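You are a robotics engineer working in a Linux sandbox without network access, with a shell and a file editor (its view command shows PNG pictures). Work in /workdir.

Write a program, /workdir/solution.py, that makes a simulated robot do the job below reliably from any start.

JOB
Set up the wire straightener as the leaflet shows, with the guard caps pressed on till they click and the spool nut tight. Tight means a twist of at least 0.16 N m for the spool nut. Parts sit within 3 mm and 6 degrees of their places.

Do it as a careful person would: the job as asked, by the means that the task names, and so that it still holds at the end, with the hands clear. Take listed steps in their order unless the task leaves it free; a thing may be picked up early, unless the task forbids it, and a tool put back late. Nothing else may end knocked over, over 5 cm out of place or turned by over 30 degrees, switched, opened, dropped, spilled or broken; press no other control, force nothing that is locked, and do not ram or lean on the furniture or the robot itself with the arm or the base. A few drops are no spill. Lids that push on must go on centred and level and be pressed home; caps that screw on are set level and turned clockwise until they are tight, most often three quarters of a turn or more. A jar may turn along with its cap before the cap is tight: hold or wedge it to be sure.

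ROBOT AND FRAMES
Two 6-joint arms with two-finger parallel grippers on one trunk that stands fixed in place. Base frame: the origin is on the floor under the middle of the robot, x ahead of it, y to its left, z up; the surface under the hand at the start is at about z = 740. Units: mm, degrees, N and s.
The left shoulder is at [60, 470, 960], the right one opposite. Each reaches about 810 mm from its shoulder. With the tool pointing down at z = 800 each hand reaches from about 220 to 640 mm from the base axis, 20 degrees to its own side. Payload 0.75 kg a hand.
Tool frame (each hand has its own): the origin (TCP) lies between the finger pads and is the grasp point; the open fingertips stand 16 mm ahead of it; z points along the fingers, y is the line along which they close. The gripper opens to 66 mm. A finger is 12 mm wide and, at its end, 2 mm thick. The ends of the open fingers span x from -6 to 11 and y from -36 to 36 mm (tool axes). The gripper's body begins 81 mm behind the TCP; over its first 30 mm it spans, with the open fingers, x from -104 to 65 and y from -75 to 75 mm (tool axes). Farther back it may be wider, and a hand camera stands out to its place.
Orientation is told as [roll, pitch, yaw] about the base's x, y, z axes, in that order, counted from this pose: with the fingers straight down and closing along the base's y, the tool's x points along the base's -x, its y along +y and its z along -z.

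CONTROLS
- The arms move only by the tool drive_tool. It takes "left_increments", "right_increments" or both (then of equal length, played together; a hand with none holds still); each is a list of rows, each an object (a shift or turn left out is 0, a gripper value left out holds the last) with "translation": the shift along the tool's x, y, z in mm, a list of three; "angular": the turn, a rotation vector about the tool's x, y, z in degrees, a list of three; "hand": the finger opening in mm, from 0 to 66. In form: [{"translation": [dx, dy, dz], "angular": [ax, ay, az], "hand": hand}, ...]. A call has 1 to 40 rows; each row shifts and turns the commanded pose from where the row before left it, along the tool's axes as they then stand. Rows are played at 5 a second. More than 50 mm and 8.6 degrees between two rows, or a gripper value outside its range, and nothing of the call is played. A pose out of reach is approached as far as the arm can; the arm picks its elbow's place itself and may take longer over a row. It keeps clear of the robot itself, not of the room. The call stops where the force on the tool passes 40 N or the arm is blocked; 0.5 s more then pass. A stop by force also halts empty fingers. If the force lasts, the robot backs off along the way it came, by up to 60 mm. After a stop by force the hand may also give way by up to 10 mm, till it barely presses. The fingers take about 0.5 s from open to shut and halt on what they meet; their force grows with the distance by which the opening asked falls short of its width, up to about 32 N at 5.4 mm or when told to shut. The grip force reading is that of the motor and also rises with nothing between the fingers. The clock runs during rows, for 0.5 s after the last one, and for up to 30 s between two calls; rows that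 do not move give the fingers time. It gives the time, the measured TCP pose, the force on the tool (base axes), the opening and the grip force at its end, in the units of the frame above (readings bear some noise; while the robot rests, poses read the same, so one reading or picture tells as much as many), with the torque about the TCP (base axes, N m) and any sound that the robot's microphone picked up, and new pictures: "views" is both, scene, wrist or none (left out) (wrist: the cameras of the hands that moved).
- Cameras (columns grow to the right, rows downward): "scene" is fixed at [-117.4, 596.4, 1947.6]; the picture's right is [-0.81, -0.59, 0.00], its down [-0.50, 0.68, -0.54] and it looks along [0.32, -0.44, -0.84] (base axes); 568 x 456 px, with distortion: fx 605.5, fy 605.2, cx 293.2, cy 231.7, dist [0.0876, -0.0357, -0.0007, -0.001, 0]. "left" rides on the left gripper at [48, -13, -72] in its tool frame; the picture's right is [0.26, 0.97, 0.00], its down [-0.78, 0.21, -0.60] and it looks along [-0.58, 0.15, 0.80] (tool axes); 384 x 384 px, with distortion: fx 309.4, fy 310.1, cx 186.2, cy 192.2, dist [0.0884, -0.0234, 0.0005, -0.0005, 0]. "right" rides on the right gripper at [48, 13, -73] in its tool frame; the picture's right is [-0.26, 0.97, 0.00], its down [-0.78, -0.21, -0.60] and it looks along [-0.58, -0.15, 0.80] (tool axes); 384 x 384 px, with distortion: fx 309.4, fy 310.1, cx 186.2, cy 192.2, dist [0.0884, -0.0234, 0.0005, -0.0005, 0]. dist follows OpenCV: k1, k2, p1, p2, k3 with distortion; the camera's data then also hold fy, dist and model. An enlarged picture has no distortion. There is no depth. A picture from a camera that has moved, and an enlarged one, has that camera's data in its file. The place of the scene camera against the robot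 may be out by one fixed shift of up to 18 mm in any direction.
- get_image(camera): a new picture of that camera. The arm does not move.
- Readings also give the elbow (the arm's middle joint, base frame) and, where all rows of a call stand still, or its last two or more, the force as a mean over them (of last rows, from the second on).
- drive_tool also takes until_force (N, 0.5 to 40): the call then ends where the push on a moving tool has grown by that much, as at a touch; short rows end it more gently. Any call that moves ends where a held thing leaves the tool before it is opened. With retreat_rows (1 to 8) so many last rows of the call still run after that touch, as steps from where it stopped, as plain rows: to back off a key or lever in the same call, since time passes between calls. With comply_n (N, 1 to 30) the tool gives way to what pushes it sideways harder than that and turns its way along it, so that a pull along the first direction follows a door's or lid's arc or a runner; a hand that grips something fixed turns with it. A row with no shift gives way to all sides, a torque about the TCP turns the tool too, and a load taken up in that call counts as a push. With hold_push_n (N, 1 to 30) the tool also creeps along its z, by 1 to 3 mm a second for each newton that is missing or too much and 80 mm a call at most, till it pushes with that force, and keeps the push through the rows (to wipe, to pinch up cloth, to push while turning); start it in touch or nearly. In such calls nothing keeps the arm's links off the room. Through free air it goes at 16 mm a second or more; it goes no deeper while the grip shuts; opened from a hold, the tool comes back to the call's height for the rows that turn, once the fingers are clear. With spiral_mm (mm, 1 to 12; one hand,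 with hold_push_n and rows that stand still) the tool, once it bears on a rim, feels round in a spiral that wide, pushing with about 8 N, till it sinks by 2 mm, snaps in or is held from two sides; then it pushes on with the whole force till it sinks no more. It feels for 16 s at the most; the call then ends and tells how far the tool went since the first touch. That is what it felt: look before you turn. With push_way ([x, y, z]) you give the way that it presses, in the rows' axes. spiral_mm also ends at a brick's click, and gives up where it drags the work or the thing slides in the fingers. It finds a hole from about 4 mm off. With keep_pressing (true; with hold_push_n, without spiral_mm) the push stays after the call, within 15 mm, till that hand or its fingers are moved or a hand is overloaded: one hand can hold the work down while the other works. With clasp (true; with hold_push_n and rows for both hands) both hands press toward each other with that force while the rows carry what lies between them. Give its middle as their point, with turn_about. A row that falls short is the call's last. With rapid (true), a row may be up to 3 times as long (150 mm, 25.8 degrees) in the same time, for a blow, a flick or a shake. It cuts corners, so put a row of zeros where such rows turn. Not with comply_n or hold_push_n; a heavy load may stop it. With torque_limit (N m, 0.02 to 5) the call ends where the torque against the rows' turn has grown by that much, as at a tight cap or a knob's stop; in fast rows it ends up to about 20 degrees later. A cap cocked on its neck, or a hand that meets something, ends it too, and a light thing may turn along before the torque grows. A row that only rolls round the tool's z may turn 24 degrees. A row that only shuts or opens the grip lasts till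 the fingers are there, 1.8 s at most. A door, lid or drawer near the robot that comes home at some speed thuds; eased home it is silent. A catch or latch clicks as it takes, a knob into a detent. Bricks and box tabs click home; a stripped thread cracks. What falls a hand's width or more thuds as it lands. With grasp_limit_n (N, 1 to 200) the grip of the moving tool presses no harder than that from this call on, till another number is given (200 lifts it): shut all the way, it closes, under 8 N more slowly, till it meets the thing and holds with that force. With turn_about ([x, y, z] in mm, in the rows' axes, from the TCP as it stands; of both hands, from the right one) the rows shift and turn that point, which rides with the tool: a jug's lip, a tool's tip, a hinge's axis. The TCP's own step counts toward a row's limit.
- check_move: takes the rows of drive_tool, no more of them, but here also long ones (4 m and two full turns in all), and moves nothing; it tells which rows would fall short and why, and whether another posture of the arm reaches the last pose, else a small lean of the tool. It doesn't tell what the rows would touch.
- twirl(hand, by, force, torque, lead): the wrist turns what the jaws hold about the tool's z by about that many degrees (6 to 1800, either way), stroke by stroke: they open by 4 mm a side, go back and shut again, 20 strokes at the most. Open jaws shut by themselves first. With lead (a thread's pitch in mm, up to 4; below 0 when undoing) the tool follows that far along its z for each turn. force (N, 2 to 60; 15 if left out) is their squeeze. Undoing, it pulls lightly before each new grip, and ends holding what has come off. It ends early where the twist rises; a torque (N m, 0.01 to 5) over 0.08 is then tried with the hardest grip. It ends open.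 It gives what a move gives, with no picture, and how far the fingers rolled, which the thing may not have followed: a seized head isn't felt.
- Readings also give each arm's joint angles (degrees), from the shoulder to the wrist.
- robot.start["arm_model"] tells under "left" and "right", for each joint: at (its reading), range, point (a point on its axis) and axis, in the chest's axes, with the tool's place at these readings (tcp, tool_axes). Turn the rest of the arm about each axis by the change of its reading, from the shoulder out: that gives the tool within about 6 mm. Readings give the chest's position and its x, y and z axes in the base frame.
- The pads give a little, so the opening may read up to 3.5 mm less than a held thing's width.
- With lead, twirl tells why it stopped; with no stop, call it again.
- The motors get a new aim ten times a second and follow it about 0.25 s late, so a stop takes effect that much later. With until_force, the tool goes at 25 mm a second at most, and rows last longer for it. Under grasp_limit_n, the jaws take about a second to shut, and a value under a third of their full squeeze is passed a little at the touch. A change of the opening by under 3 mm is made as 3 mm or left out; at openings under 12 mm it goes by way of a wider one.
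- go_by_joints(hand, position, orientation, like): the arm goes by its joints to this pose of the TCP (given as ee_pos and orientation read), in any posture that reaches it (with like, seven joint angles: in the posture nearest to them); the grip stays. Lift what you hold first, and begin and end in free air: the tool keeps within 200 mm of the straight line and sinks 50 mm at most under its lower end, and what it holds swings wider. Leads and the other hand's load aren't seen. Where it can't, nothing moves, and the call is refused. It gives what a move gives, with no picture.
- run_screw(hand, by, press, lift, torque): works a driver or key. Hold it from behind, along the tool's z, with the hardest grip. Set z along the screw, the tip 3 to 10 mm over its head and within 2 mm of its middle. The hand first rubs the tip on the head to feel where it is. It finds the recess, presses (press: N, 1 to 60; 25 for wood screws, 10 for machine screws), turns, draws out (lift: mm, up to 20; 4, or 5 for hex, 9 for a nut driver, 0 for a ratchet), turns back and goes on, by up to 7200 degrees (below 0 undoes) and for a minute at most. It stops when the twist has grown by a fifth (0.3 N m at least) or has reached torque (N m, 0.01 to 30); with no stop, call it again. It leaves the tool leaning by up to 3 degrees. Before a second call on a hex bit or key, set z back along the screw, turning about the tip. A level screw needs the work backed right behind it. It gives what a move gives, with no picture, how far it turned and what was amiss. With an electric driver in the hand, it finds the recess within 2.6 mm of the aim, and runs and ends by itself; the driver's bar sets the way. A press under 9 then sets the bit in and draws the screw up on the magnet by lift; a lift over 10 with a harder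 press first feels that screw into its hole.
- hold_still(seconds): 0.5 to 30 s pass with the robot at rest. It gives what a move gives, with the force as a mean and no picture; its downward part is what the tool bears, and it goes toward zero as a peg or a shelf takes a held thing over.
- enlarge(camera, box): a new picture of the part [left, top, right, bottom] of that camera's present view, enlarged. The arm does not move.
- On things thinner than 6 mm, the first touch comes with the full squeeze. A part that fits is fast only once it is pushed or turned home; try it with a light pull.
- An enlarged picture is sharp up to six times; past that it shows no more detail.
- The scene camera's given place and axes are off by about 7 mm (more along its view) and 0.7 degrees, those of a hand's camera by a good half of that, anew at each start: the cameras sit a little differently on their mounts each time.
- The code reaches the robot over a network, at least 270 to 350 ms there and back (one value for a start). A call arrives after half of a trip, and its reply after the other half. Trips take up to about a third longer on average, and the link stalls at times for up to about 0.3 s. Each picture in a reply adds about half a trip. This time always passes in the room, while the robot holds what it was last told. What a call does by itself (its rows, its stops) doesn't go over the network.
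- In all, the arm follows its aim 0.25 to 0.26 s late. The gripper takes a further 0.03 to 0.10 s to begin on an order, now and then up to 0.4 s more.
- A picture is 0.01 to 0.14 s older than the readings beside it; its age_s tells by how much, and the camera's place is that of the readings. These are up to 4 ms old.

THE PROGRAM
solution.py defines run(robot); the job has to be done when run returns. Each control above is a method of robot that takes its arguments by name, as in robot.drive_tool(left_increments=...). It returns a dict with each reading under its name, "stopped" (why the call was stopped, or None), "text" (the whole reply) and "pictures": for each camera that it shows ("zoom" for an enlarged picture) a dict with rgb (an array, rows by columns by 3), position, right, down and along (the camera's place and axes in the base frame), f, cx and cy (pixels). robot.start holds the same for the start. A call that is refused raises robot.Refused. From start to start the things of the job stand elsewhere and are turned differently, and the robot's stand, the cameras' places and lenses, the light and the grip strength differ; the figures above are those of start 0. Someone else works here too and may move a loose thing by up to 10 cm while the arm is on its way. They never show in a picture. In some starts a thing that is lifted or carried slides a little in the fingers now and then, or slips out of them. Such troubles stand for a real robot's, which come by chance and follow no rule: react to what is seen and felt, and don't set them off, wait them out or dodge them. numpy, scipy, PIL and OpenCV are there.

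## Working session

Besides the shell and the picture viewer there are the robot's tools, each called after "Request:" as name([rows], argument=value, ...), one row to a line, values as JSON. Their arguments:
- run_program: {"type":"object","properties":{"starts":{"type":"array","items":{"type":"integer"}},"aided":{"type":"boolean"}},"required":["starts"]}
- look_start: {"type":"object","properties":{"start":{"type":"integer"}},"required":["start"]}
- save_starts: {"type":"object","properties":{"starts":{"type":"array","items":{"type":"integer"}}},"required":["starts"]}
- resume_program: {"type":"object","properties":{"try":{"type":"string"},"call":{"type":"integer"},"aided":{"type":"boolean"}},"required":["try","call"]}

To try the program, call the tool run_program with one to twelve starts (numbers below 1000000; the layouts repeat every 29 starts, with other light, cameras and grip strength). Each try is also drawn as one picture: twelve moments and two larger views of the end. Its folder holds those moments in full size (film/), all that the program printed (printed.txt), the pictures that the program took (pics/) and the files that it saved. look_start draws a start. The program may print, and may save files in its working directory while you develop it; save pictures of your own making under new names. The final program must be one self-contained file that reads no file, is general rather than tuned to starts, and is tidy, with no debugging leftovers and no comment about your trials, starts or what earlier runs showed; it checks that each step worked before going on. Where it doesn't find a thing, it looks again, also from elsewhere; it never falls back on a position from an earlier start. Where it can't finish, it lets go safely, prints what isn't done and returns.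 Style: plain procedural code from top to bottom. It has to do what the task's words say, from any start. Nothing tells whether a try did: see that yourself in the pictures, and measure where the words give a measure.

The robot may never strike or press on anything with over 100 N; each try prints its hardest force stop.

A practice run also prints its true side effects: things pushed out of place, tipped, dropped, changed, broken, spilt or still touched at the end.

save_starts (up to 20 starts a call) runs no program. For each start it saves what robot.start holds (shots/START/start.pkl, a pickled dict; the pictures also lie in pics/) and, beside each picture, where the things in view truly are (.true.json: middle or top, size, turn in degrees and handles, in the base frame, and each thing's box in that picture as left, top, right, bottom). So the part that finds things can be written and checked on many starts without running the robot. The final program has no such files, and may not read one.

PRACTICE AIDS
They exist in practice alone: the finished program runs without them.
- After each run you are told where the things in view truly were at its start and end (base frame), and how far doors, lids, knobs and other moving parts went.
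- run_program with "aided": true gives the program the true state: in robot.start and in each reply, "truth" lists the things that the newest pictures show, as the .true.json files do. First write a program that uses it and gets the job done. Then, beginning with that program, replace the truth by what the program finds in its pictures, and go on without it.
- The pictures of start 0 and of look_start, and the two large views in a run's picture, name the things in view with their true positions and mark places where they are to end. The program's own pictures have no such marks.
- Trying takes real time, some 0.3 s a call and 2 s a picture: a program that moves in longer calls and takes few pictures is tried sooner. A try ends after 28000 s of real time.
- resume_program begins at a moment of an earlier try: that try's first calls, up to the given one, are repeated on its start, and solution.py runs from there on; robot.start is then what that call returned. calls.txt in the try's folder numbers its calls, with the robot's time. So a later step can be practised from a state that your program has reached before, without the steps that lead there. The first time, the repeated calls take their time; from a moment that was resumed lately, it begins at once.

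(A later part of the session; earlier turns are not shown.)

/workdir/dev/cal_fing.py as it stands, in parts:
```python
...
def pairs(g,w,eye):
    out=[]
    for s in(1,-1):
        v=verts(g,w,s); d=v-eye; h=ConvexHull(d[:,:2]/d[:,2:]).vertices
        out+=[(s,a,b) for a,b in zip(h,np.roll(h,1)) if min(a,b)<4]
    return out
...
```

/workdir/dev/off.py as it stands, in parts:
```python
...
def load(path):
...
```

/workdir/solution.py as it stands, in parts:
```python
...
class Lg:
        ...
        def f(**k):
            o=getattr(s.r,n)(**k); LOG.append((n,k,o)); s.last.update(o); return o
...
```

```bash
mkdir -p /workdir/src && cd /workdir && cat > src/a_geom.py <<'E'
"""Sets up the wire straightener: guides, rollers, guard, caps, brake ring, spool and nut.

Units are mm, N and radians. A pose is a 4 x 4 matrix in the robot's base frame unless told otherwise.
"""
import cv2
import numpy as np
from scipy.optimize import least_squares
from scipy.spatial import ConvexHull
from scipy.spatial.transform import Rotation

DEG = np.pi / 180
UP = np.array([0.0, 0.0, 1.0])
TABLE, BOARD, PLATE = 740.0, 749.0, 758.0

ARMS = {}
SCENE = {}


# ---------------------------------------------------------------- geometry

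def unit(v):
    v = np.asarray(v, float)
    return v / (np.linalg.norm(v, axis=-1, keepdims=True) + 1e-12)


def frame(rot=np.eye(3), pos=(0, 0, 0)):
    pos = np.asarray(pos, float)
    out = np.zeros(np.broadcast_shapes(rot.shape[:-2], pos.shape[:-1]) + (4, 4))
    out[..., :3, :3], out[..., :3, 3], out[..., 3, 3] = rot, pos, 1
    return out


def shift(x, y, z):
    return frame(pos=(x, y, z))


def spin(axis, angle):
    """Poses that turn about the x, y or z axis (0, 1, 2) by one angle or an array of them."""
    out = np.zeros(np.shape(angle) + (4, 4))
    i, j = (axis + 1) % 3, (axis + 2) % 3
    out[..., axis, axis] = out[..., 3, 3] = 1
    out[..., i, i] = out[..., j, j] = np.cos(angle)
    out[..., j, i], out[..., i, j] = np.sin(angle), -np.sin(angle)
    return out


def turn(vec):
    return cv2.Rodrigues(np.asarray(vec, float))[0]


def inv(pose):
    return np.linalg.inv(pose)


def carry(pose, pts):
    return np.asarray(pts, float) @ pose[:3, :3].T + pose[:3, 3]


def nudge(pose, step):
    """The pose after a shift and a rotation vector along its own axes."""
    return pose @ frame(turn(step[3:]), step[:3])


def gap(a, b):
    """The step that nudges pose a to pose b."""
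    rel = inv(a) @ b
    return np.r_[rel[:3, 3], Rotation.from_matrix(rel[:3, :3]).as_rotvec()]


def heading(vec):
    return np.arctan2(vec[..., 1], vec[..., 0])


def slant(pose):
    """The angle between a pose's z axis and the vertical."""
    return np.arccos(np.clip(pose[..., 2, 2], -1, 1))


def flat_pose(x, y, z, yaw):
    return shift(x, y, z) @ spin(2, yaw)


def hand_pose(yaw, tilt):
    """The tool at the origin, fingers down and tilted toward the yaw's direction."""
    return spin(2, yaw) @ spin(1, np.pi - tilt)
E
cat > src/b_vision.py <<'E'


# ---------------------------------------------------------------- fitting edge models to pictures
# A model is a function of the eye's place in the model's frame. It gives the edges seen from there, a row for each:
# point (3), direction (3), outward direction (3), colour of the inside against the outside (3, zero for any), weight.

ANY = (0, 0, 0)


def edge_rows(pts, along, outward, tint, weight=1.0):
    n = len(pts)
    return np.hstack([pts] + [np.broadcast_to(v, (n, 3)) for v in (along, outward, tint)] + [np.full((n, 1), weight)])


def line_edge(a, b, outward, tint, step, weight=1.0):
    a, b = np.array(a, float), np.array(b, float)
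    n = max(2, int(np.linalg.norm(b - a) / step))
    return edge_rows(a + np.outer((np.arange(n) + 0.5) / n, b - a), unit(b - a), outward, tint, weight)


def circle_edge(centre, radius, n, tint, weight=1.0):
    phi = (np.arange(n) + 0.5) * 2 * np.pi / n
    out = np.c_[np.cos(phi), np.sin(phi), np.zeros(n)]
    return edge_rows(centre + radius * out, np.c_[-out[:, 1], out[:, 0], out[:, 2]], out, tint, weight)


def box_edges(x, y, z, hx, hy, tint, step):
    return [line_edge((x + (a - b) * hx, y + (b + a) * hy, z), (x + (a + b) * hx, y + (b - a) * hy, z), (a, b, 0), tint, step)
            for a, b in ((1, 0), (-1, 0), (0, 1), (0, -1))]


def hidden(pts, eye, drums):
    """Which points the upright drums (x, y, radius, foot, top) hide from the eye."""
    out = np.zeros(len(pts), bool)
    ray = eye - pts
    rise = np.where(np.abs(ray[:, 2]) < 1e-6, 1e-6, ray[:, 2])
    level = (ray[:, :2] ** 2).sum(1) + 1e-9
    for x, y, radius, foot, top in drums:
        a, b = (foot - pts[:, 2]) / rise, (top - pts[:, 2]) / rise
        low, high = np.maximum(np.minimum(a, b), 0), np.minimum(np.maximum(a, b), 1)
        rel = pts[:, :2] - (x, y)
        nearest = np.clip(-(rel * ray[:, :2]).sum(1) / level, low, high)
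        out |= (high > low) & (((rel + nearest[:, None] * ray[:, :2]) ** 2).sum(1) < radius ** 2)
    return out


def lathe_edges(profile, creases, eye, n=64):
    """Edges of a turned part. Its profile (radius, height) runs from the lower bore out, up and in."""
    profile = np.array(profile, float)
    run = np.diff(profile, axis=0)
    face = unit(np.c_[run[:, 1], -run[:, 0]])
    walls = [(a, b) for a, b in zip(profile, profile[1:]) if b[1] - a[1] > 2]
    rows = []
    for j, (radius, z) in enumerate(profile):
        bore = j in (0, len(run))
        ring = circle_edge((0, 0, z), radius, n // 2 if bore else n, (-1, -1, -1) if bore else ANY)
        ray = unit(eye - ring[:, :3])
        ray = np.c_[(ray * ring[:, 6:9]).sum(1), ray[:, 2]]
        before, after = face[max(j - 1, 0)], face[min(j, len(run) - 1)]
        front = np.c_[ray @ before > 0, ray @ after > 0]
        if bore:
            rows.append(ring[(ray @ before > 0.15) & (radius > 0)])
        elif before[0] * after[1] > before[1] * after[0]:
            out = unit(before + after)
            ring[:, 6:9] = ring[:, 6:9] * out[0] + (0, 0, out[1])
            rows.append(ring[front.sum(1) == 1])
            if j in creases:
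                ring[:, 12] = 0.4
                rows.append(ring[front.all(1)])
    far = np.hypot(eye[0], eye[1])
    for a, b in walls:
        for sign in (1, -1) if far > a[0] + 1 else ():
            phi = heading(eye) + sign * np.arccos(a[0] / far)
            out = np.array([np.cos(phi), np.sin(phi), 0])
            rows.append(line_edge(out * a[0] + UP * a[1], out * b[0] + UP * b[1], out, ANY, 8 * profile[:, 0].max() / n))
    rows = np.vstack(rows)
    return rows[~hidden(rows[:, :3], eye, [(0, 0, min(a[0], b[0]) - 0.15, a[1] + 0.05, b[1] - 0.05) for a, b in walls])]


def prism_edges(outline, half, eye, step):
    """Edges of a plate with a convex outline (anticlockwise in x, y) between z = -half and half."""
    outline = np.c_[outline, np.zeros(len(outline))]
    ahead = np.roll(outline, -1, 0)
    face = unit(np.cross(ahead - outline, UP))
    front = ((eye - outline) * face).sum(1) > 0
    rows = []
    for k, (a, b, out) in enumerate(zip(outline, ahead, face)):
        for sign in (1, -1):
            shown = eye[2] * sign > half
            if shown or front[k]:
                rows.append(line_edge(a + sign * half * UP, b + sign * half * UP, out + sign * UP, ANY, step, 0.3 if shown and front[k] else 1))
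        if front[k] != front[k - 1]:
            rows.append(line_edge(a - half * UP, a + half * UP, out + face[k - 1], ANY, step))
    return rows


def picture(rgb, f, centre, camera):
    """A picture made ready for fitting; "free" marks the pixels that nothing near the camera covers."""
    img = np.float32(rgb)
    soft = cv2.GaussianBlur(img, (0, 0), 1.0)
    return {"rgb": img, "f": f, "c": np.array(centre, float), "camera": camera, "free": np.ones(img.shape[:2], np.uint8),
            "gain": 100 / (cv2.GaussianBlur(img.mean(2), (0, 0), 5) + 12),
            "gx": cv2.Sobel(soft, -1, 1, 0, scale=1 / 8), "gy": cv2.Sobel(soft, -1, 0, 1, scale=1 / 8)}


def pixels(pic, pts):
    """The pixels of points given in the camera's frame."""
    return pts[..., :2] / np.maximum(pts[..., 2:], 1.0) * pic["f"] + pic["c"]


def project(pic, pts):
    return pixels(pic, carry(inv(pic["camera"]), pts))


def ground(pic, uv, height):
    """The points at this height that the pixels show."""
    uv = np.asarray(uv, float)
    ray = np.concatenate([(uv - pic["c"]) / pic["f"], np.ones(uv.shape[:-1] + (1,))], -1) @ pic["camera"][:3, :3].T
    eye = pic["camera"][:3, 3]
    return eye + ray * (height - eye[2]) / np.minimum(ray[..., 2:], -0.02)


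def sample(img, uv):
    out = cv2.remap(img, np.float32(uv).reshape(-1, uv.shape[-2], 2), None, cv2.INTER_LINEAR, borderMode=cv2.BORDER_REPLICATE)
    return out.reshape(uv.shape[:-1] + img.shape[2:])


def in_view(pic, uv):
    keep = (uv > 3).all(-1) & (uv < np.array(pic["free"].shape[::-1]) - 4).all(-1)
    keep[keep] = pic["free"][uv[keep, 1].astype(int), uv[keep, 0].astype(int)] > 0
    return keep


def cover(pic, pts, margin):
    """Marks the pixels within the outline of these points as covered."""
    hull = cv2.convexHull(np.int32(np.clip(project(pic, pts), -9000, 9000)))
    cv2.fillConvexPoly(pic["free"], hull, 0)
    cv2.polylines(pic["free"], [hull], True, 0, 2 * int(margin) + 1)


def view_edges(pic, seen, rows):
    """For a model at the pose "seen" in the camera's frame: which edges are in view, their pixels, their normals."""
    pts = carry(seen, rows[:, :3])
    uv = pixels(pic, pts)
    normal = unit(pixels(pic, pts + 0.1 * rows[:, 3:6] @ seen[:3, :3].T) - uv)[:, ::-1] * (1, -1)
    side = ((pixels(pic, pts + 0.1 * rows[:, 6:9] @ seen[:3, :3].T) - uv) * normal).sum(1)
    return (pts[:, 2] > 20) & in_view(pic, uv), uv, normal * np.where(side < 0, -1, 1)[:, None]


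def edge_strength(pic, uv, normal, tint):
    """The contrast across each edge, at pixels uv (edges by places by 2)."""
    step = -(sample(pic["gx"], uv) * normal[:, None, :1] + sample(pic["gy"], uv) * normal[:, None, 1:])
    signed = np.maximum((step * unit(tint)[:, None]).sum(2), 0)
    return np.where(np.abs(tint).sum(1)[:, None] > 0, signed, np.linalg.norm(step, axis=2))


def match(pic, model, pose, reach):
    """For each edge in view: the offset to the picture's edge, its weight, the trust in it, its slope with the pose."""
    seen = inv(pic["camera"]) @ pose
    rows = model(inv(seen)[:3, 3])
    keep, uv, normal = view_edges(pic, seen, rows)
    if not keep.any():
        return np.zeros((0, 9))
    rows, uv, normal = rows[keep], uv[keep], normal[keep]
    steps = np.arange(-np.ceil(2 * reach + 1), np.ceil(2 * reach + 1) + 0.1, 0.5)
    power = edge_strength(pic, uv[:, None] + steps[:, None] * normal[:, None], normal, rows[:, 9:12]) * sample(pic["gain"], uv[:, None])
    mid = power[:, 1:-1]
    worth = (mid >= power[:, :-2]) * (mid > power[:, 2:]) * mid / (mid + 8) * np.exp(-0.5 * (steps[1:-1] / (1.3 * reach)) ** 2)
    i, k = np.arange(len(rows)), worth.argmax(1) + 1
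    wide = cv2.blur(np.float32(power), (3, 1))
    a, b, c = wide[i, k - 1], wide[i, k], wide[i, k + 1]
    offset = steps[k] + 0.5 * np.clip(0.5 * (a - c) / np.minimum(a - 2 * b + c, -1e-6), -1, 1)
    trust = (worth.max(1) > 0) * power[i, k] ** 2 / (power[i, k] ** 2 + 6)
    pts = carry(seen, rows[:, :3])
    slope = np.c_[normal, -(normal * pts[:, :2]).sum(1) / pts[:, 2]] * pic["f"] / pts[:, 2:] @ seen[:3, :3]
    return np.c_[offset, rows[:, 12], trust, slope, np.cross(rows[:, :3], slope)]


def fit(views, pose, spread, reach, prior=None):
    """Fits one pose to (picture, model) pairs. Spread tells how far it may stray from the prior, along its own axes."""
    prior = pose if prior is None else prior
    stiff = np.diag(1 / np.asarray(spread, float) ** 2)
    for radius in [r for r in (16, 11, 8, 5.5, 4, 2.8, 2) if r < reach] + [1.5, 1.5]:
        found = np.vstack([match(pic, model, pose, radius) for pic, model in views])
        if len(found) < 12:
            return {"pose": prior, "score": 0.0, "count": 0, "info": np.zeros((6, 6))}
        offset, weight, trust, slope = found[:, 0], found[:, 1], found[:, 2], found[:, 3:]
        step = np.zeros(6)
        for width in (1.0, 0.7, 0.5, 0.45):
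            pull = slope.T * trust * weight / (1 + ((offset - slope @ step) / (width * radius)) ** 2) ** 2 / (0.5 * radius) ** 2
            step = np.linalg.solve(pull @ slope + stiff, pull @ offset + stiff @ gap(pose, prior))
        pose = nudge(pose, step)
    good = trust * np.exp(-0.5 * ((offset - slope @ step) / 1.2) ** 2)
    return {"pose": pose, "score": good @ weight / weight.sum(), "count": good.sum(), "info": pull @ slope}


def seek(pic, model, pose, reach, twists=(0,), scales=(1,)):
    """Slides, twists and scales a model over the picture to where its edges fit best."""
    seen = inv(pic["camera"]) @ pose
    rows = model(inv(seen)[:3, 3])
    keep = view_edges(pic, seen, rows)[0]
    if keep.sum() < 12:
        return pose
    rows = rows[keep][::max(1, keep.sum() // 120)]
    pitch = max(1.5, reach / 14)
    blur = {k: cv2.GaussianBlur(pic[k] * (pic["gain"] * pic["free"])[..., None], (0, 0), pitch * 0.7) * pitch for k in ("gx", "gy")}
    line = np.arange(-np.ceil(reach / pitch), np.ceil(reach / pitch) + 1) * pitch
    shifts = np.stack(np.meshgrid(line, line), -1).reshape(-1, 2)
    mid = carry(seen, rows[:, :3].mean(0))
    best, most = seen, -1
    for twist in twists:
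        for scale in scales:
            rot = turn(unit(mid) * twist * DEG)
            moved = frame(rot, mid / scale - rot @ mid) @ seen
            _, uv, normal = view_edges(pic, moved, rows)
            power = edge_strength(blur, uv[:, None] + shifts, normal, rows[:, 9:12])
            total = rows[:, 12] @ (power / (power + 8)) * (1 - 0.1 * (shifts ** 2).sum(1) / reach ** 2)
            if total.max() > most:
                aim = unit(np.r_[pixels(pic, mid) + shifts[total.argmax()] - pic["c"], pic["f"]])
                best, most = frame(turn(np.cross(unit(mid), aim))) @ moved, total.max()
    return pic["camera"] @ best
E
cat > src/c_models.py <<'E'


# ---------------------------------------------------------------- the parts, the base and the hand
# Turned parts have their origin in the middle and z along the bore. A guide has it at its shoulder, x across its faces.
# The base has its origin in the middle of the plate's top, x away from the spindle and y away from the label.

ROLLER = [(4.2, -9), (10.6, -9), (11, -8.6), (11, -1.16), (10, 0), (11, 1.16), (11, 8.6), (10.6, 9), (4.2, 9)], (1, 3, 5, 7)
LATHES = {
    "brass roller": ROLLER,
    "nylon roller": ROLLER,
    "cap": ([(4, -8), (9, -8), (9, 5.6), (8.3, 7.3), (6.6, 8), (0, 8)], (1,)),
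    "ring": ([(5.55, -5), (20, -5), (20, 5), (5.55, 5)], (1, 2)),
    "spool": ([(5.65, -17), (26.64, -17), (27, -16.64), (27, -14.25), (25.2, -14.25), (25.2, 14.25), (27, 14.25),
               (27, 16.64), (26.64, 17), (5.65, 17)], (1, 8)),
    "nut": ([(4.3, -8), (8.5, -8), (8.5, -2.25), (14.2, -2.25), (14.2, 8), (4.3, 8)], (1, 3, 4)),
}
GUIDE_OUTLINE = [(9 * np.cos(a), 24 + 9 * np.sin(a)) for a in np.arange(0, 181, 15) * DEG] + [(-9, 0), (9, 0)]
SLOTS = [(-72, 0), (142.8, 0)]
BACK_PINS = [(-12, 10.5), (32, 10.5), (76, 10.5)]
FRONT_PINS = [(10, -10.5), (54, -10.5)]
POSTS = [(-40, 18), (104, -18)]
SPINDLE = (-125, 0)
# x, y, radius of the shoulder, its height, radius of the tip, its height
PEGS = ([(*p, 7, 12.8, 2.9, 30.7) for p in BACK_PINS + FRONT_PINS] + [(*p, 7, 32.2, 2.4, 48.2) for p in POSTS]
        + [(*SPINDLE, 0, 0, 2.85, 59)])


def guide_edges(eye):
    order = [1, 2, 0]
    eye = eye[order]
    rows = prism_edges(GUIDE_OUTLINE, 4, eye, 1.3)
    if abs(unit(eye)[2]) > 0.3:
        rows.append(circle_edge((0, 22, 4 * np.sign(eye[2])), 4.5, 24, (1, 0, 0)))
    rows = np.vstack(rows)
    rows[:, :9] = rows[:, :9].reshape(-1, 3, 3)[:, :, np.argsort(order)].reshape(-1, 9)
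    return rows


def guard_edges(eye):
    rows = prism_edges([(84, 28), (-84, 28), (-84, -28), (84, -28)], 3, eye, 3)
    return np.vstack(rows + [circle_edge((72 * sign, -18 * sign, 3), 4.15, 24, ANY) for sign in (1, -1)])


def part_model(kind):
    if kind in LATHES:
        return lambda eye: lathe_edges(*LATHES[kind], eye)
    return guide_edges if kind == "guide" else guard_edges


def base_edges(eye):
    steel = (1, 0.3, 0.5)
    rows = box_edges(0, 0, 0, 160, 45, (-1, 0.3, 0), 3)
    for side in rows:
        if (eye - side[0, :3]) @ side[0, 6:9] > 0:
            side[:, 9:] = (0, 1, 1, 0.3)
    rows += box_edges(10, -36, 0, 50.2, 5.65, steel, 3)
    for x, y in SLOTS:
        rows += box_edges(x, y, 0, 2.75, 6.3, (0, -1, -1), 1.8)
    drums = list(SCENE["screens"])
    for x, y, wide, shoulder, narrow, tip in PEGS:
        rows.append(circle_edge((x, y, tip), narrow, 12, steel))
        drums.append((x, y, narrow + 2, shoulder, tip - 0.5))
        if wide:
            rows.append(circle_edge((x, y, shoulder), wide, 24, steel))
            drums.append((x, y, wide + 0.6, 0, shoulder - 0.5))
    rows = np.vstack(rows)
    return rows[~hidden(rows[:, :3], eye, drums)]


def finger_corners(opening, side, back):
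    """The corners of one finger in the tool's frame, from its tip to z = back."""
    tip = np.array([(-2.2, 0, 16.3), (7.7, 0, 16.3), (7.7, 1.7, 16.3), (-2.2, 1.7, 16.3)])
    root = np.array([(-16.5, 3.9, -24), (15.6, 3.9, -24), (15.6, 19.7, -24), (-16.5, 11, -24)])
    return (np.vstack([tip, tip + (root - tip) * (16.3 - back) / 40.3]) + (0, opening / 2, 0)) * (1, side, 1)


def finger_model(opening):
    def edges(eye):
        rows = []
        for side in (1, -1):
            pts = finger_corners(opening, side, -24)
            hull = ConvexHull((pts - eye)[:, :2] / (pts - eye)[:, 2:]).vertices
            for a, b in zip(hull, np.roll(hull, 1)):
                if min(a, b) < 4:
                    out = unit((pts[a] + pts[b]) / 2 - 0.7 * pts[:4].mean(0) - 0.3 * pts[4:].mean(0))
                    rows.append(line_edge(pts[a], pts[b], out, (-1, -1, -1), 1.4))
        return np.vstack(rows)
    return edges
E
cat > src/d_arm.py <<'E'


# ---------------------------------------------------------------- moving the arms
# Joint angles are counted about the axes z, y, y, z, y, z of the upright arm. The true angles are those read plus
# the arm's "offset"; "bend" is what is left between the flange and the fingers.

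UPPER_ARM, UPPER_LEAN, FOREARM, HAND = 305.85, 11.23 * DEG, 300.0, 199.8
JOINT_LOW = np.array([-170, -100, 41, -150, 12, -168]) * DEG
JOINT_HIGH = np.array([170, 67, 165, 150, 121, 168]) * DEG
CRUISE = 862.0


def flange_pose(arm, q):
    q = np.moveaxis(q, -1, 0)
    upper = shift(*arm["shoulder"]) @ spin(2, q[0]) @ spin(1, q[1] + UPPER_LEAN) @ shift(0, 0, UPPER_ARM)
    wrist = upper @ spin(1, q[2] - UPPER_LEAN) @ shift(0, 0, FOREARM)
    return wrist @ spin(2, q[3]) @ spin(1, q[4]) @ spin(2, q[5]) @ shift(0, 0, HAND)


def flange_angles(arm, pose):
    """The elbow-up joint angles for one pose or an array of them; out of reach, the elbow is straight."""
    wrist = pose[..., :3, 3] - HAND * pose[..., :3, 2] - arm["shoulder"]
    elbow = np.arccos(np.clip(((wrist ** 2).sum(-1) - UPPER_ARM ** 2 - FOREARM ** 2) / (2 * UPPER_ARM * FOREARM), -1, 1))
    upper = (np.arctan2(np.hypot(wrist[..., 0], wrist[..., 1]), wrist[..., 2])
             - np.arctan2(FOREARM * np.sin(elbow), UPPER_ARM + FOREARM * np.cos(elbow)))
    rest = spin(1, -upper - elbow) @ spin(2, -heading(wrist)) @ pose
    return np.stack([heading(wrist), upper - UPPER_LEAN, elbow + UPPER_LEAN, heading(rest[..., 2]), slant(rest),
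                     np.arctan2(rest[..., 2, 1], -rest[..., 2, 0])], -1)


def tool_pose(arm, q=None):
    """Where the fingers truly are at these joint readings, or at the present ones."""
    return flange_pose(arm, (arm["q"] if q is None else q) + arm["offset"]) @ arm["bend"]


def tool_angles(arm, pose):
    return flange_angles(arm, pose @ inv(arm["bend"])) - arm["offset"]


def reachable(arm, pose):
    q = tool_angles(arm, pose)
    return ((q > JOINT_LOW) & (q < JOINT_HIGH) & (q[..., 2:3] + arm["offset"][2] > JOINT_LOW[2])).all(-1)


def take_readings(reply):
    for hand, arm in ARMS.items():
        if hand + "_ee_pos" in reply:
            rot = Rotation.from_euler("xyz", reply[hand + "_orientation"], degrees=True).as_matrix()
            arm["read"] = frame(rot, reply[hand + "_ee_pos"]) @ spin(1, np.pi)
            arm["q"] = flange_angles(arm, arm["read"])
            arm["width"] = reply[hand + "_gripper_width"]
            arm["force"] = np.array(reply[hand + "_wrist_force"])


def call(control, **options):
    reply = getattr(SCENE["robot"], control)(**options)
    take_readings(reply)
    return reply


def joint_lag(arm, q, sense):
    """How far the command has to lead each joint: its sag, and its friction against the sense (-1 to 1) of its move."""
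    lever = UPPER_ARM * np.sin(q[1] + UPPER_LEAN) + FOREARM * np.sin(q[1] + q[2])
    friction = np.array([0.13, 0.35 + 0.0011 * lever, 0.22, 0.16, 0.2, 0.17])
    return arm["sag"] + (np.array([0, -0.0026 * lever, -0.4, 0, 0, 0]) + sense * friction) * DEG


def play(arm, commands, opening=None, **options):
    """Drives the arm through commanded poses. After a stop the command is only roughly known."""
    rows, reply = [], None
    for command in commands:
        step = gap(arm["command"], command)
        for left in range(int(max(np.linalg.norm(step[:3]) / 48, np.linalg.norm(step[3:]) / (8.3 * DEG))) + 1, 0, -1):
            step = gap(arm["command"], command) / left
            arm["command"] = nudge(arm["command"], step)
            rows.append({"translation": step[:3].tolist(), "angular": (step[3:] / DEG).tolist()})
            if opening is not None:
                rows[-1]["hand"] = float(np.clip(opening, 0, 66))
    for first in range(0, len(rows), 40):
        reply = call("drive_tool", **{arm["hand"] + "_increments": rows[first:first + 40]}, **options)
        if reply["stopped"]:
            lose_command(arm)
            break
    return reply


def lose_command(arm):
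    arm.update(command=arm["read"], known=False, sense=np.zeros(6))


def regain_command(arm):
    """Gives the arm an absolute command where it is, so that the steps that follow add up to known poses."""
    command = flange_pose(arm, arm["q"] + joint_lag(arm, arm["q"], 0))
    angles = Rotation.from_matrix((command @ spin(1, np.pi))[:3, :3]).as_euler("xyz", degrees=True)
    like = np.insert(arm["q"] / DEG * (arm["side"] * -1.0) ** np.array([1, 0, 0, 1, 0, 1]), 2, 0)
    call("go_by_joints", hand=arm["hand"], position=command[:3, 3].tolist(), orientation=angles.tolist(), like=like.tolist())
    arm.update(command=command, known=True, sense=np.zeros(6))


def follow(arm, path, opening=None, free=True, **options):
    """Leads the joints along a path of readings. In free air, what is left of the lag is learned from the result."""
    commands, last = [], arm["q"]
    for q in path:
        arm["sense"] = np.clip(arm["sense"] + (q - last) / (0.12 * DEG), -1, 1)
        commands.append(q + joint_lag(arm, q, arm["sense"]))
        last = q
    reply = play(arm, flange_pose(arm, np.array(commands)), opening, **options)
    if free and not reply["stopped"]:
        arm["sag"] = arm["sag"] + np.clip(0.6 * (last - arm["q"]), -0.6 * DEG, 0.6 * DEG)
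    return reply


def eased(n):
    """Fractions of a move, row by row, that start and end gently."""
    part = np.arange(1, n + 1) / n
    return (part + (1 - np.cos(np.pi * part)) / 2) / 2


def straight(arm, goal, pace=20, opening=None, **options):
    """Moves the fingers in a straight line, by about pace mm a row."""
    start = tool_pose(arm)
    step = gap(start, goal)
    n = int(max(np.linalg.norm(step[:3]) / pace, np.linalg.norm(step[3:]) / (5 * DEG))) + 1
    return follow(arm, tool_angles(arm, np.array([nudge(start, step * part) for part in eased(n)])), opening, **options)


def settle(arm, goal, within, tries=4):
    """Corrects the fingers' place until they are this near to the goal, level and in height."""
    for _ in range(tries):
        miss = goal[:3, 3] - tool_pose(arm)[:3, 3]
        if np.hypot(miss[0], miss[1]) < within[0] and abs(miss[2]) < within[1]:
            return
        straight(arm, goal)


def set_fingers(arm, opening, rows=1, **options):
    return play(arm, [arm["command"]] * rows, opening, **options)


def travel(arm, goal, opening=None):
    """Goes to a pose by the joints, with the fingers above everything on the table for the way across."""
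    start, end = arm["q"], tool_angles(arm, goal)
    here = tool_pose(arm)
    far = np.linalg.norm(goal[:2, 3] - here[:2, 3]) + 150 * np.linalg.norm(gap(here, goal)[3:])
    part = np.linspace(0, 1, 60)
    poses = tool_pose(arm, start + np.outer(part, end - start))
    floor = min(CRUISE, max(here[2, 3], goal[2, 3]) + far / 2)
    poses[:, 2, 3] = np.maximum(poses[:, 2, 3], floor)
    poses = np.concatenate([frame(here[:3, :3], np.linspace(here[:3, 3], poses[0, :3, 3], 15)), poses,
                            frame(goal[:3, :3], np.linspace(poses[-1, :3, 3], goal[:3, 3], 15))])
    path = np.array([within_reach(arm, pose) for pose in poses])
    path[:, 5] = np.unwrap(path[:, 5])
    path[0], path[-1] = start, end
    moves = np.diff(tool_pose(arm, path)[:, :3, 3], axis=0)
    length = np.r_[0, np.cumsum(np.maximum(np.linalg.norm(moves, axis=1) / 30, np.abs(np.diff(path, axis=0)).max(1) / (6 * DEG)) + 1e-6)]
    marks = eased(int(length[-1]) + 1) * length[-1]
    reply = follow(arm, np.stack([np.interp(marks, length, joint) for joint in path.T], -1), opening)
    if not arm["known"] and not reply["stopped"]:
        regain_command(arm)
        reply = straight(arm, goal)
    return not reply["stopped"]


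def within_reach(arm, pose):
    """The joint readings for a pose, drawn in toward the shoulder as far as the elbow needs."""
    inward = unit((arm["shoulder"] - pose[:3, 3]) * (1, 1, 0))
    q = tool_angles(arm, frame(pose[:3, :3], pose[:3, 3] + np.outer(np.arange(0, 120, 2), inward)))
    return q[np.argmax(q[:, 2] + min(0, arm["offset"][2]) > JOINT_LOW[2] - 3 * DEG)]


def snap(arm, middle=None, radius=None, fingers=True):
    """A picture from the hand's camera: all of its view, or enlarged round a ball. The fingers count as covered."""
    camera = tool_pose(arm) @ arm["mount"]
    box = [0, 0, 384, 384]
    if middle is not None:
        seen = carry(inv(camera), middle)
        half = np.clip(arm["f"] * radius / max(seen[2], 20), 32, 192)
        corner = np.clip(pixels(arm, seen) - half, 0, 384 - 2 * half)
        box = [int(v) for v in (*corner, *(np.floor(corner) + int(2 * half)))]
    zoom = call("enlarge", camera=arm["hand"], box=box)["pictures"]["zoom"]
    pic = picture(zoom["rgb"], zoom["f"], (zoom["cx"], zoom["cy"]), camera)
    for side in (1, -1) if fingers else ():
        cover(pic, carry(tool_pose(arm), finger_corners(arm["width"], side, -48)), 1 + pic["f"] / 150)
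    return pic
E
cat > src/e_calib.py <<'E'


# ---------------------------------------------------------------- calibration

def wake(robot):
    """Sets up what is known before anything has been looked at."""
    SCENE.clear()
    SCENE.update(robot=robot, screens=[], boards=[], parts=[], base=None)
    for hand, side in (("left", 1), ("right", -1)):
        shoulder = np.add(robot.start["chest position"], robot.start["arm_model"][hand]["point"][1])
        ARMS[hand] = {"hand": hand, "side": side, "shoulder": np.round(shoulder), "offset": np.zeros(6), "bend": np.eye(4), "sag": np.zeros(6)}
    take_readings(robot.start)
    for hand, arm in ARMS.items():
        shot = robot.start["pictures"][hand]
        axes = Rotation.from_matrix(np.array([shot["right"], shot["down"], shot["along"]]).T).as_matrix()
        arm.update(mount=inv(arm["read"]) @ frame(axes, shot["position"]), f=shot["f"], c=np.array([shot["cx"], shot["cy"]]))
        lose_command(arm)
        regain_command(arm)


def aim(arm, target, yaw, pitch, distance):
    """The tool's pose from which the camera sees the target just ahead of the fingertips, pitch off the vertical."""
    ray = unit(np.array([-0.36, 0.1 * arm["side"], 0.93]))
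    pose = hand_pose(yaw, pitch - 21 * DEG)
    return frame(pose[:3, :3], target - carry(pose, arm["mount"][:3, 3] + ray * distance))


def outward(arm, point):
    return heading(point - arm["shoulder"])


def park(arm):
    return travel(arm, shift(300, 400 * arm["side"], 950) @ hand_pose(0, 0))


def find_mount(arm):
    """Finds where the camera sits on the hand from the outlines of the fingers."""
    views = []
    for opening in (14, 40, 66):
        set_fingers(arm, opening, 3)
        pic = snap(arm, fingers=False)
        pic["camera"] = arm["mount"]
        views.append((pic, finger_model(arm["width"])))
    fits = [fit(views, seek(*view, np.eye(4), 36, scales=(0.86, 0.93, 1, 1.07, 1.14)), [4, 4, 6, 0.005, 0.005, 0.005], 9, np.eye(4))
            for view in views]
    best = max(fits, key=lambda found: found["score"])
    trace("mount", arm["hand"], np.round(gap(np.eye(4), best["pose"]), 3), [round(f["score"], 2) for f in fits])
    if best["score"] > 0.6:
        arm["mount"] = inv(best["pose"]) @ arm["mount"]
    return best["score"] > 0.6


def calibrate(sightings):
    """Finds the joint offsets of both arms, and the base's pose, that best explain the sightings of the base."""
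    scale = np.tile(np.r_[np.full(6, 2 * DEG), np.full(3, 1.0), np.full(3, 0.3 * DEG)], 2)
    first = SCENE["base"]

    def misfit(x):
        for arm, part in zip(ARMS.values(), (x[:24] * scale).reshape(2, 12)):
            arm.update(offset=part[:6], bend=nudge(np.eye(4), part[6:]))
        SCENE["base"] = flat_pose(first[0, 3] + x[24], first[1, 3] + x[25], PLATE, heading(first[:, 0]) + x[26] * DEG)
        return np.concatenate([white @ gap(tool_pose(arm, q) @ seen, SCENE["base"]) for arm, q, seen, white in sightings] + [x[:24]])

    left = misfit(least_squares(misfit, np.zeros(27), loss="soft_l1", f_scale=2, max_nfev=30).x)
    trace("calibrate", np.round(np.sqrt((left[:-24].reshape(-1, 6) ** 2).mean(1)), 1), [np.round(a["offset"] / DEG, 1) for a in ARMS.values()])


def sighting(arm, found):
    """What one fit of the base tells: the joint readings, its pose in the tool's frame, and the weights of its errors."""
    seen = inv(tool_pose(arm)) @ found["pose"]
    rot = seen[:3, :3].T
    lever = np.block([[rot, rot @ np.cross(seen[:3, 3], np.eye(3))], [np.zeros((3, 3)), rot]])
    blur = lever @ np.diag([0.4] * 3 + [0.12 * DEG] * 3) ** 2 @ lever.T + 4 * inv(found["info"] + 1e-4 * np.eye(6))
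    return arm, arm["q"], seen, inv(np.linalg.cholesky(blur))


def log_colours(pic, blur):
    """Brightness, redness and yellowness, as logarithms."""
    r, g, b = np.moveaxis(np.log(cv2.GaussianBlur(pic["rgb"], (0, 0), blur) + 6), -1, 0)
    return g, r - g, g - b


def spot_base(pic):
    """Fits the base to the largest green patch in a picture. Gives the fit and the patch's middle."""
    _, red, yellow = log_colours(pic, 1.5)
    green = np.uint8((red < -0.22) & (yellow > -0.05) & (pic["free"] > 0))
    rows, cols = np.nonzero(cv2.morphologyEx(green, cv2.MORPH_OPEN, np.ones((5, 5), np.uint8)))
    pts = ground(pic, np.c_[cols, rows], PLATE)
    pts = pts[(pts[:, 0] < 800) & (np.abs(pts[:, 1]) < 350)]
    if len(pts) < 500:
        return None, None
    pts = pts[np.linalg.norm(pts - np.median(pts, 0), axis=1) < 260]
    (x, y), size, angle = cv2.minAreaRect(np.float32(pts[:, :2]))
    yaw = angle * DEG + (size[1] > size[0]) * np.pi / 2
    spare = max(0, 320 - max(size)) / 2
    guesses = [flat_pose(x, y, PLATE, yaw + flip) @ shift(along, 0, 0) for flip in (0, np.pi) for along in ({-spare, 0, spare} if spare > 12 else {0})]
    fits = [fit([(pic, base_edges)], seek(pic, base_edges, guess, 24, (-4, -2, 0, 2, 4), (0.94, 1, 1.06)), [20, 20, 20, 0.1, 0.1, 0.1], 9)
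            for guess in guesses]
    trace("spot", round(x), round(y), np.round(size), [round(f["score"], 2) for f in fits])
    return max(fits, key=lambda found: found["score"]), np.array([x, y, PLATE])


def find_base(arm):
    """Searches the middle of the table for the base. Gives its fit, or None."""
    for x, y in ((450, 0), (350, 0), (560, 0), (450, 130), (450, -130)):
        target = np.array([x, y, PLATE])
        for _ in range(2):
            travel(arm, tool_pose(arm, within_reach(arm, aim(arm, target, outward(arm, target), 30 * DEG, 350))), 66)
            found, target = spot_base(snap(arm))
            if found is None:
                break
            if found["score"] > 0.65 and found["count"] > 200:
                return found
    return None


def see_base(arm, pic, loose):
    """Fits the base near where it is believed to be; loose allows for an arm that is not calibrated yet."""
    views = [(pic, base_edges)]
    if not loose:
        found = fit(views, SCENE["base"], [3, 3, 1.5, 0.006, 0.006, 0.02], 5)
        if found["score"] > 0.7:
            return found
    return fit(views, seek(pic, base_edges, SCENE["base"], 45, (-4, -2, 0, 2, 4), (0.93, 1, 1.07)), [20, 20, 20, 0.1, 0.1, 0.1], 9)


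def learn_arms():
    """Calibrates both hands' cameras and arms on the base. Tells whether that worked."""
    sightings = []
    for arm in ARMS.values():
        park(arm)
    for arm in ARMS.values():
        for x, y in ((480, 380), (440, 200), (560, 300)):
            travel(arm, shift(x, y * arm["side"], 880) @ hand_pose(0, -10 * DEG * (x < 500)))
            if find_mount(arm):
                break
        found = find_base(arm)
        if found is None:
            return False
        if SCENE["base"] is None:
            SCENE["base"] = found["pose"]
        sightings.append(sighting(arm, found))
        calibrate(sightings)
        ends = sorted((carry(SCENE["base"], (x, 0, 0)) for x in (-70, 70)), key=lambda p: np.linalg.norm(p - arm["shoulder"]))
        for end, swing, pitch, distance in ((0, -65, 25, 210), (0, 0, 5, 230), (0, 65, 25, 210), (1, 25, 50, 200), (1, -25, 40, 260), (0, 0, 55, 190)):
            pose = aim(arm, ends[end], outward(arm, ends[end]) + swing * DEG, pitch * DEG, distance)
            pose[2, 3] = max(pose[2, 3], CRUISE)
            travel(arm, tool_pose(arm, within_reach(arm, pose)))
            found = see_base(arm, snap(arm), True)
            trace("view", round(found["score"], 2), round(found["count"]))
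            if found["score"] > 0.65 and found["count"] > 100:
                sightings.append(sighting(arm, found))
                calibrate(sightings)
        park(arm)
        if sum(other is arm for other, *_ in sightings) < 3:
            return False
    return True
E
cat > src/y_dev.py <<'E'


# ---- DEV
import pickle, time, traceback, os
LOG = []
_tf = open("trace.txt", "w")
def trace(*a):
    print("[%d %.0f]" % (len(LOG), _clock[0]), *a, file=_tf, flush=True)
_clock = [0]
_call = call
TRUTH = {}
def call(control, **options):
    reply = _call(control, **options)
    _clock[0] = reply.get("clock", _clock[0])
    if "truth" in reply: TRUTH["now"] = reply["truth"]
    LOG.append((control, options, {k: v for k, v in reply.items() if k != "pictures"},
                {h: {k: np.copy(a[k]) for k in ("q", "sag", "sense", "offset", "bend", "command") if k in a} for h, a in ARMS.items()}))
    if reply.get("stopped"): trace("STOPPED", control, reply["stopped"][:160])
    return reply
_snap = snap
PICS = []
def snap(arm, *a, **k):
    pic = _snap(arm, *a, **k)
    pic["id"] = len(PICS)
    PICS.append({"call": len(LOG), "hand": arm["hand"], "rgb": np.uint8(pic["rgb"]), "f": pic["f"], "c": pic["c"], "camera": pic["camera"], "tool": tool_pose(arm),
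                 "width": arm["width"], "base": SCENE["base"], "fits": [], "truth": TRUTH.get("now"), "pic": pic})
    return pic
_fit = fit
def fit(views, *a, **k):
    r = _fit(views, *a, **k)
    for pic, model in views:
        if "id" in pic:
            seen = inv(pic["camera"]) @ r["pose"]
            keep, uv, _ = view_edges(pic, seen, model(inv(seen)[:3, 3]))
            PICS[pic["id"]]["fits"].append((r["score"], r["pose"], np.float32(uv[keep])))
    return r
_run = run
def run(robot):
    np.set_printoptions(precision=2, suppress=True, linewidth=200)
    t = time.time()
    try:
        _run(robot)
    except Exception:
        traceback.print_exc(file=_tf); print(traceback.format_exc()[-300:])
    finally:
        for p in PICS: p["free"] = np.packbits(p.pop("pic")["free"])
        pickle.dump({"log": LOG, "pics": PICS, "arms": ARMS, "scene": {k: v for k, v in SCENE.items() if k != "robot"}}, open("log.pkl", "wb"))
        trace("real", round(time.time() - t))
E
cat > build.sh <<'E'
#!/bin/bash
# usage: build.sh [main file]
cd /workdir; cat src/[a-w]_*.py ${1:-src/x_main.py} src/y_dev.py > solution.py; cp solution.py dev/sol.py; python -m pyflakes solution.py 2>/dev/null; python -m py_compile solution.py
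E
chmod +x build.sh
cat > tmp/m1.py <<'E'
def run(robot):
    wake(robot)
    ok = learn_arms()
    trace("ok", ok, SCENE["base"][:3, 3], heading(SCENE["base"][:, 0]) / DEG)
    for arm in ARMS.values():
        for x, y, z, t in ((330, 330, 1000, -15), (330, 180, 1000, -15), (470, 180, 1000, -15), (470, 330, 1000, -15), (400, 0, 1000, 0)):
            travel(arm, tool_pose(arm, within_reach(arm, shift(x, y * arm["side"], z) @ hand_pose(0, t * DEG))))
            snap(arm)
        for p in ((400, 300, 830), (560, 250, 830)):
            g = shift(p[0], p[1] * arm["side"], p[2]) @ hand_pose(-.4 * arm["side"], .2)
            travel(arm, shift(0, 0, 30) @ g); trace("trav", gap(tool_pose(arm), shift(0, 0, 30) @ g)[:3])
            for dz in (15, 8, 4, 2, 1, 0, 0, 0):
                straight(arm, shift(0, 0, dz) @ g); trace("  ", dz, (shift(0, 0, dz) @ g - tool_pose(arm))[:3, 3])
        park(arm)
E
./build.sh tmp/m1.py && python - <<'E'
import sys;sys.path[:0]=['dev','.']
import os;os.chdir('tmp')
from sol import *
import pickle
d=pickle.load(open('../shots/0/start.pkl','rb'))
for h,s in(('left',1),('right',-1)):
    ARMS[h]={'shoulder':np.array([60,470*s,960.]),'offset':np.zeros(6),'bend':np.eye(4)}
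take_readings(d)
for h,a in ARMS.items(): print(a['q']/DEG,d[h+'_joint angles'],gap(flange_pose(a,a['q']),a['read']),np.add(d['chest position'],d['arm_model'][h]['point'][1]))
E
```

```text
Traceback (most recent call last):
  File "<stdin>", line 3, in <module>
ModuleNotFoundError: No module named 'sol'
```

```bash
cd /workdir && sed -i 's/^_tf = open("trace.txt", "w")/_tf = open("trace.txt", "w") if __name__ != "sol" else __import__("sys").stdout/' src/y_dev.py && ./build.sh tmp/m1.py && python - <<'E'
import sys;sys.path[:0]=['/workdir/dev']
from sol import *
import pickle
np.set_printoptions(precision=2, suppress=True, linewidth=200)
d=pickle.load(open('shots/0/start.pkl','rb'))
for h,s in(('left',1),('right',-1)):
    ARMS[h]={'shoulder':np.array([60,470*s,960.]),'offset':np.zeros(6),'bend':np.eye(4)}
take_readings(d)
for h,a in ARMS.items(): print(a['q']/DEG,d[h+'_joint angles'],gap(flange_pose(a,a['q']),a['read']),np.add(d['chest position'],d['arm_model'][h]['point'][1]))
print(hand_pose(0,.3))
E
```

```text
[-52.07  17.47  79.45  -0.12  84.07 -51.85] [52.1, 17.5, 0.0, 79.4, 0.1, 84.1, 51.9] [ 0.  0.  0.  0. -0. -0.] [ 60.  470.1 960. ]
[42.18 12.98 80.45 -0.04 87.41 41.98] [42.1, 13.0, 0.0, 80.4, 0.0, 87.5, 41.9] [ 0.  0.  0. -0. -0. -0.] [  60.  -469.9  960. ]
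[[-0.96  0.    0.3   0.  ]
 [ 0.    1.    0.    0.  ]
 [-0.3   0.   -0.96  0.  ]
 [ 0.    0.    0.    1.  ]]
```

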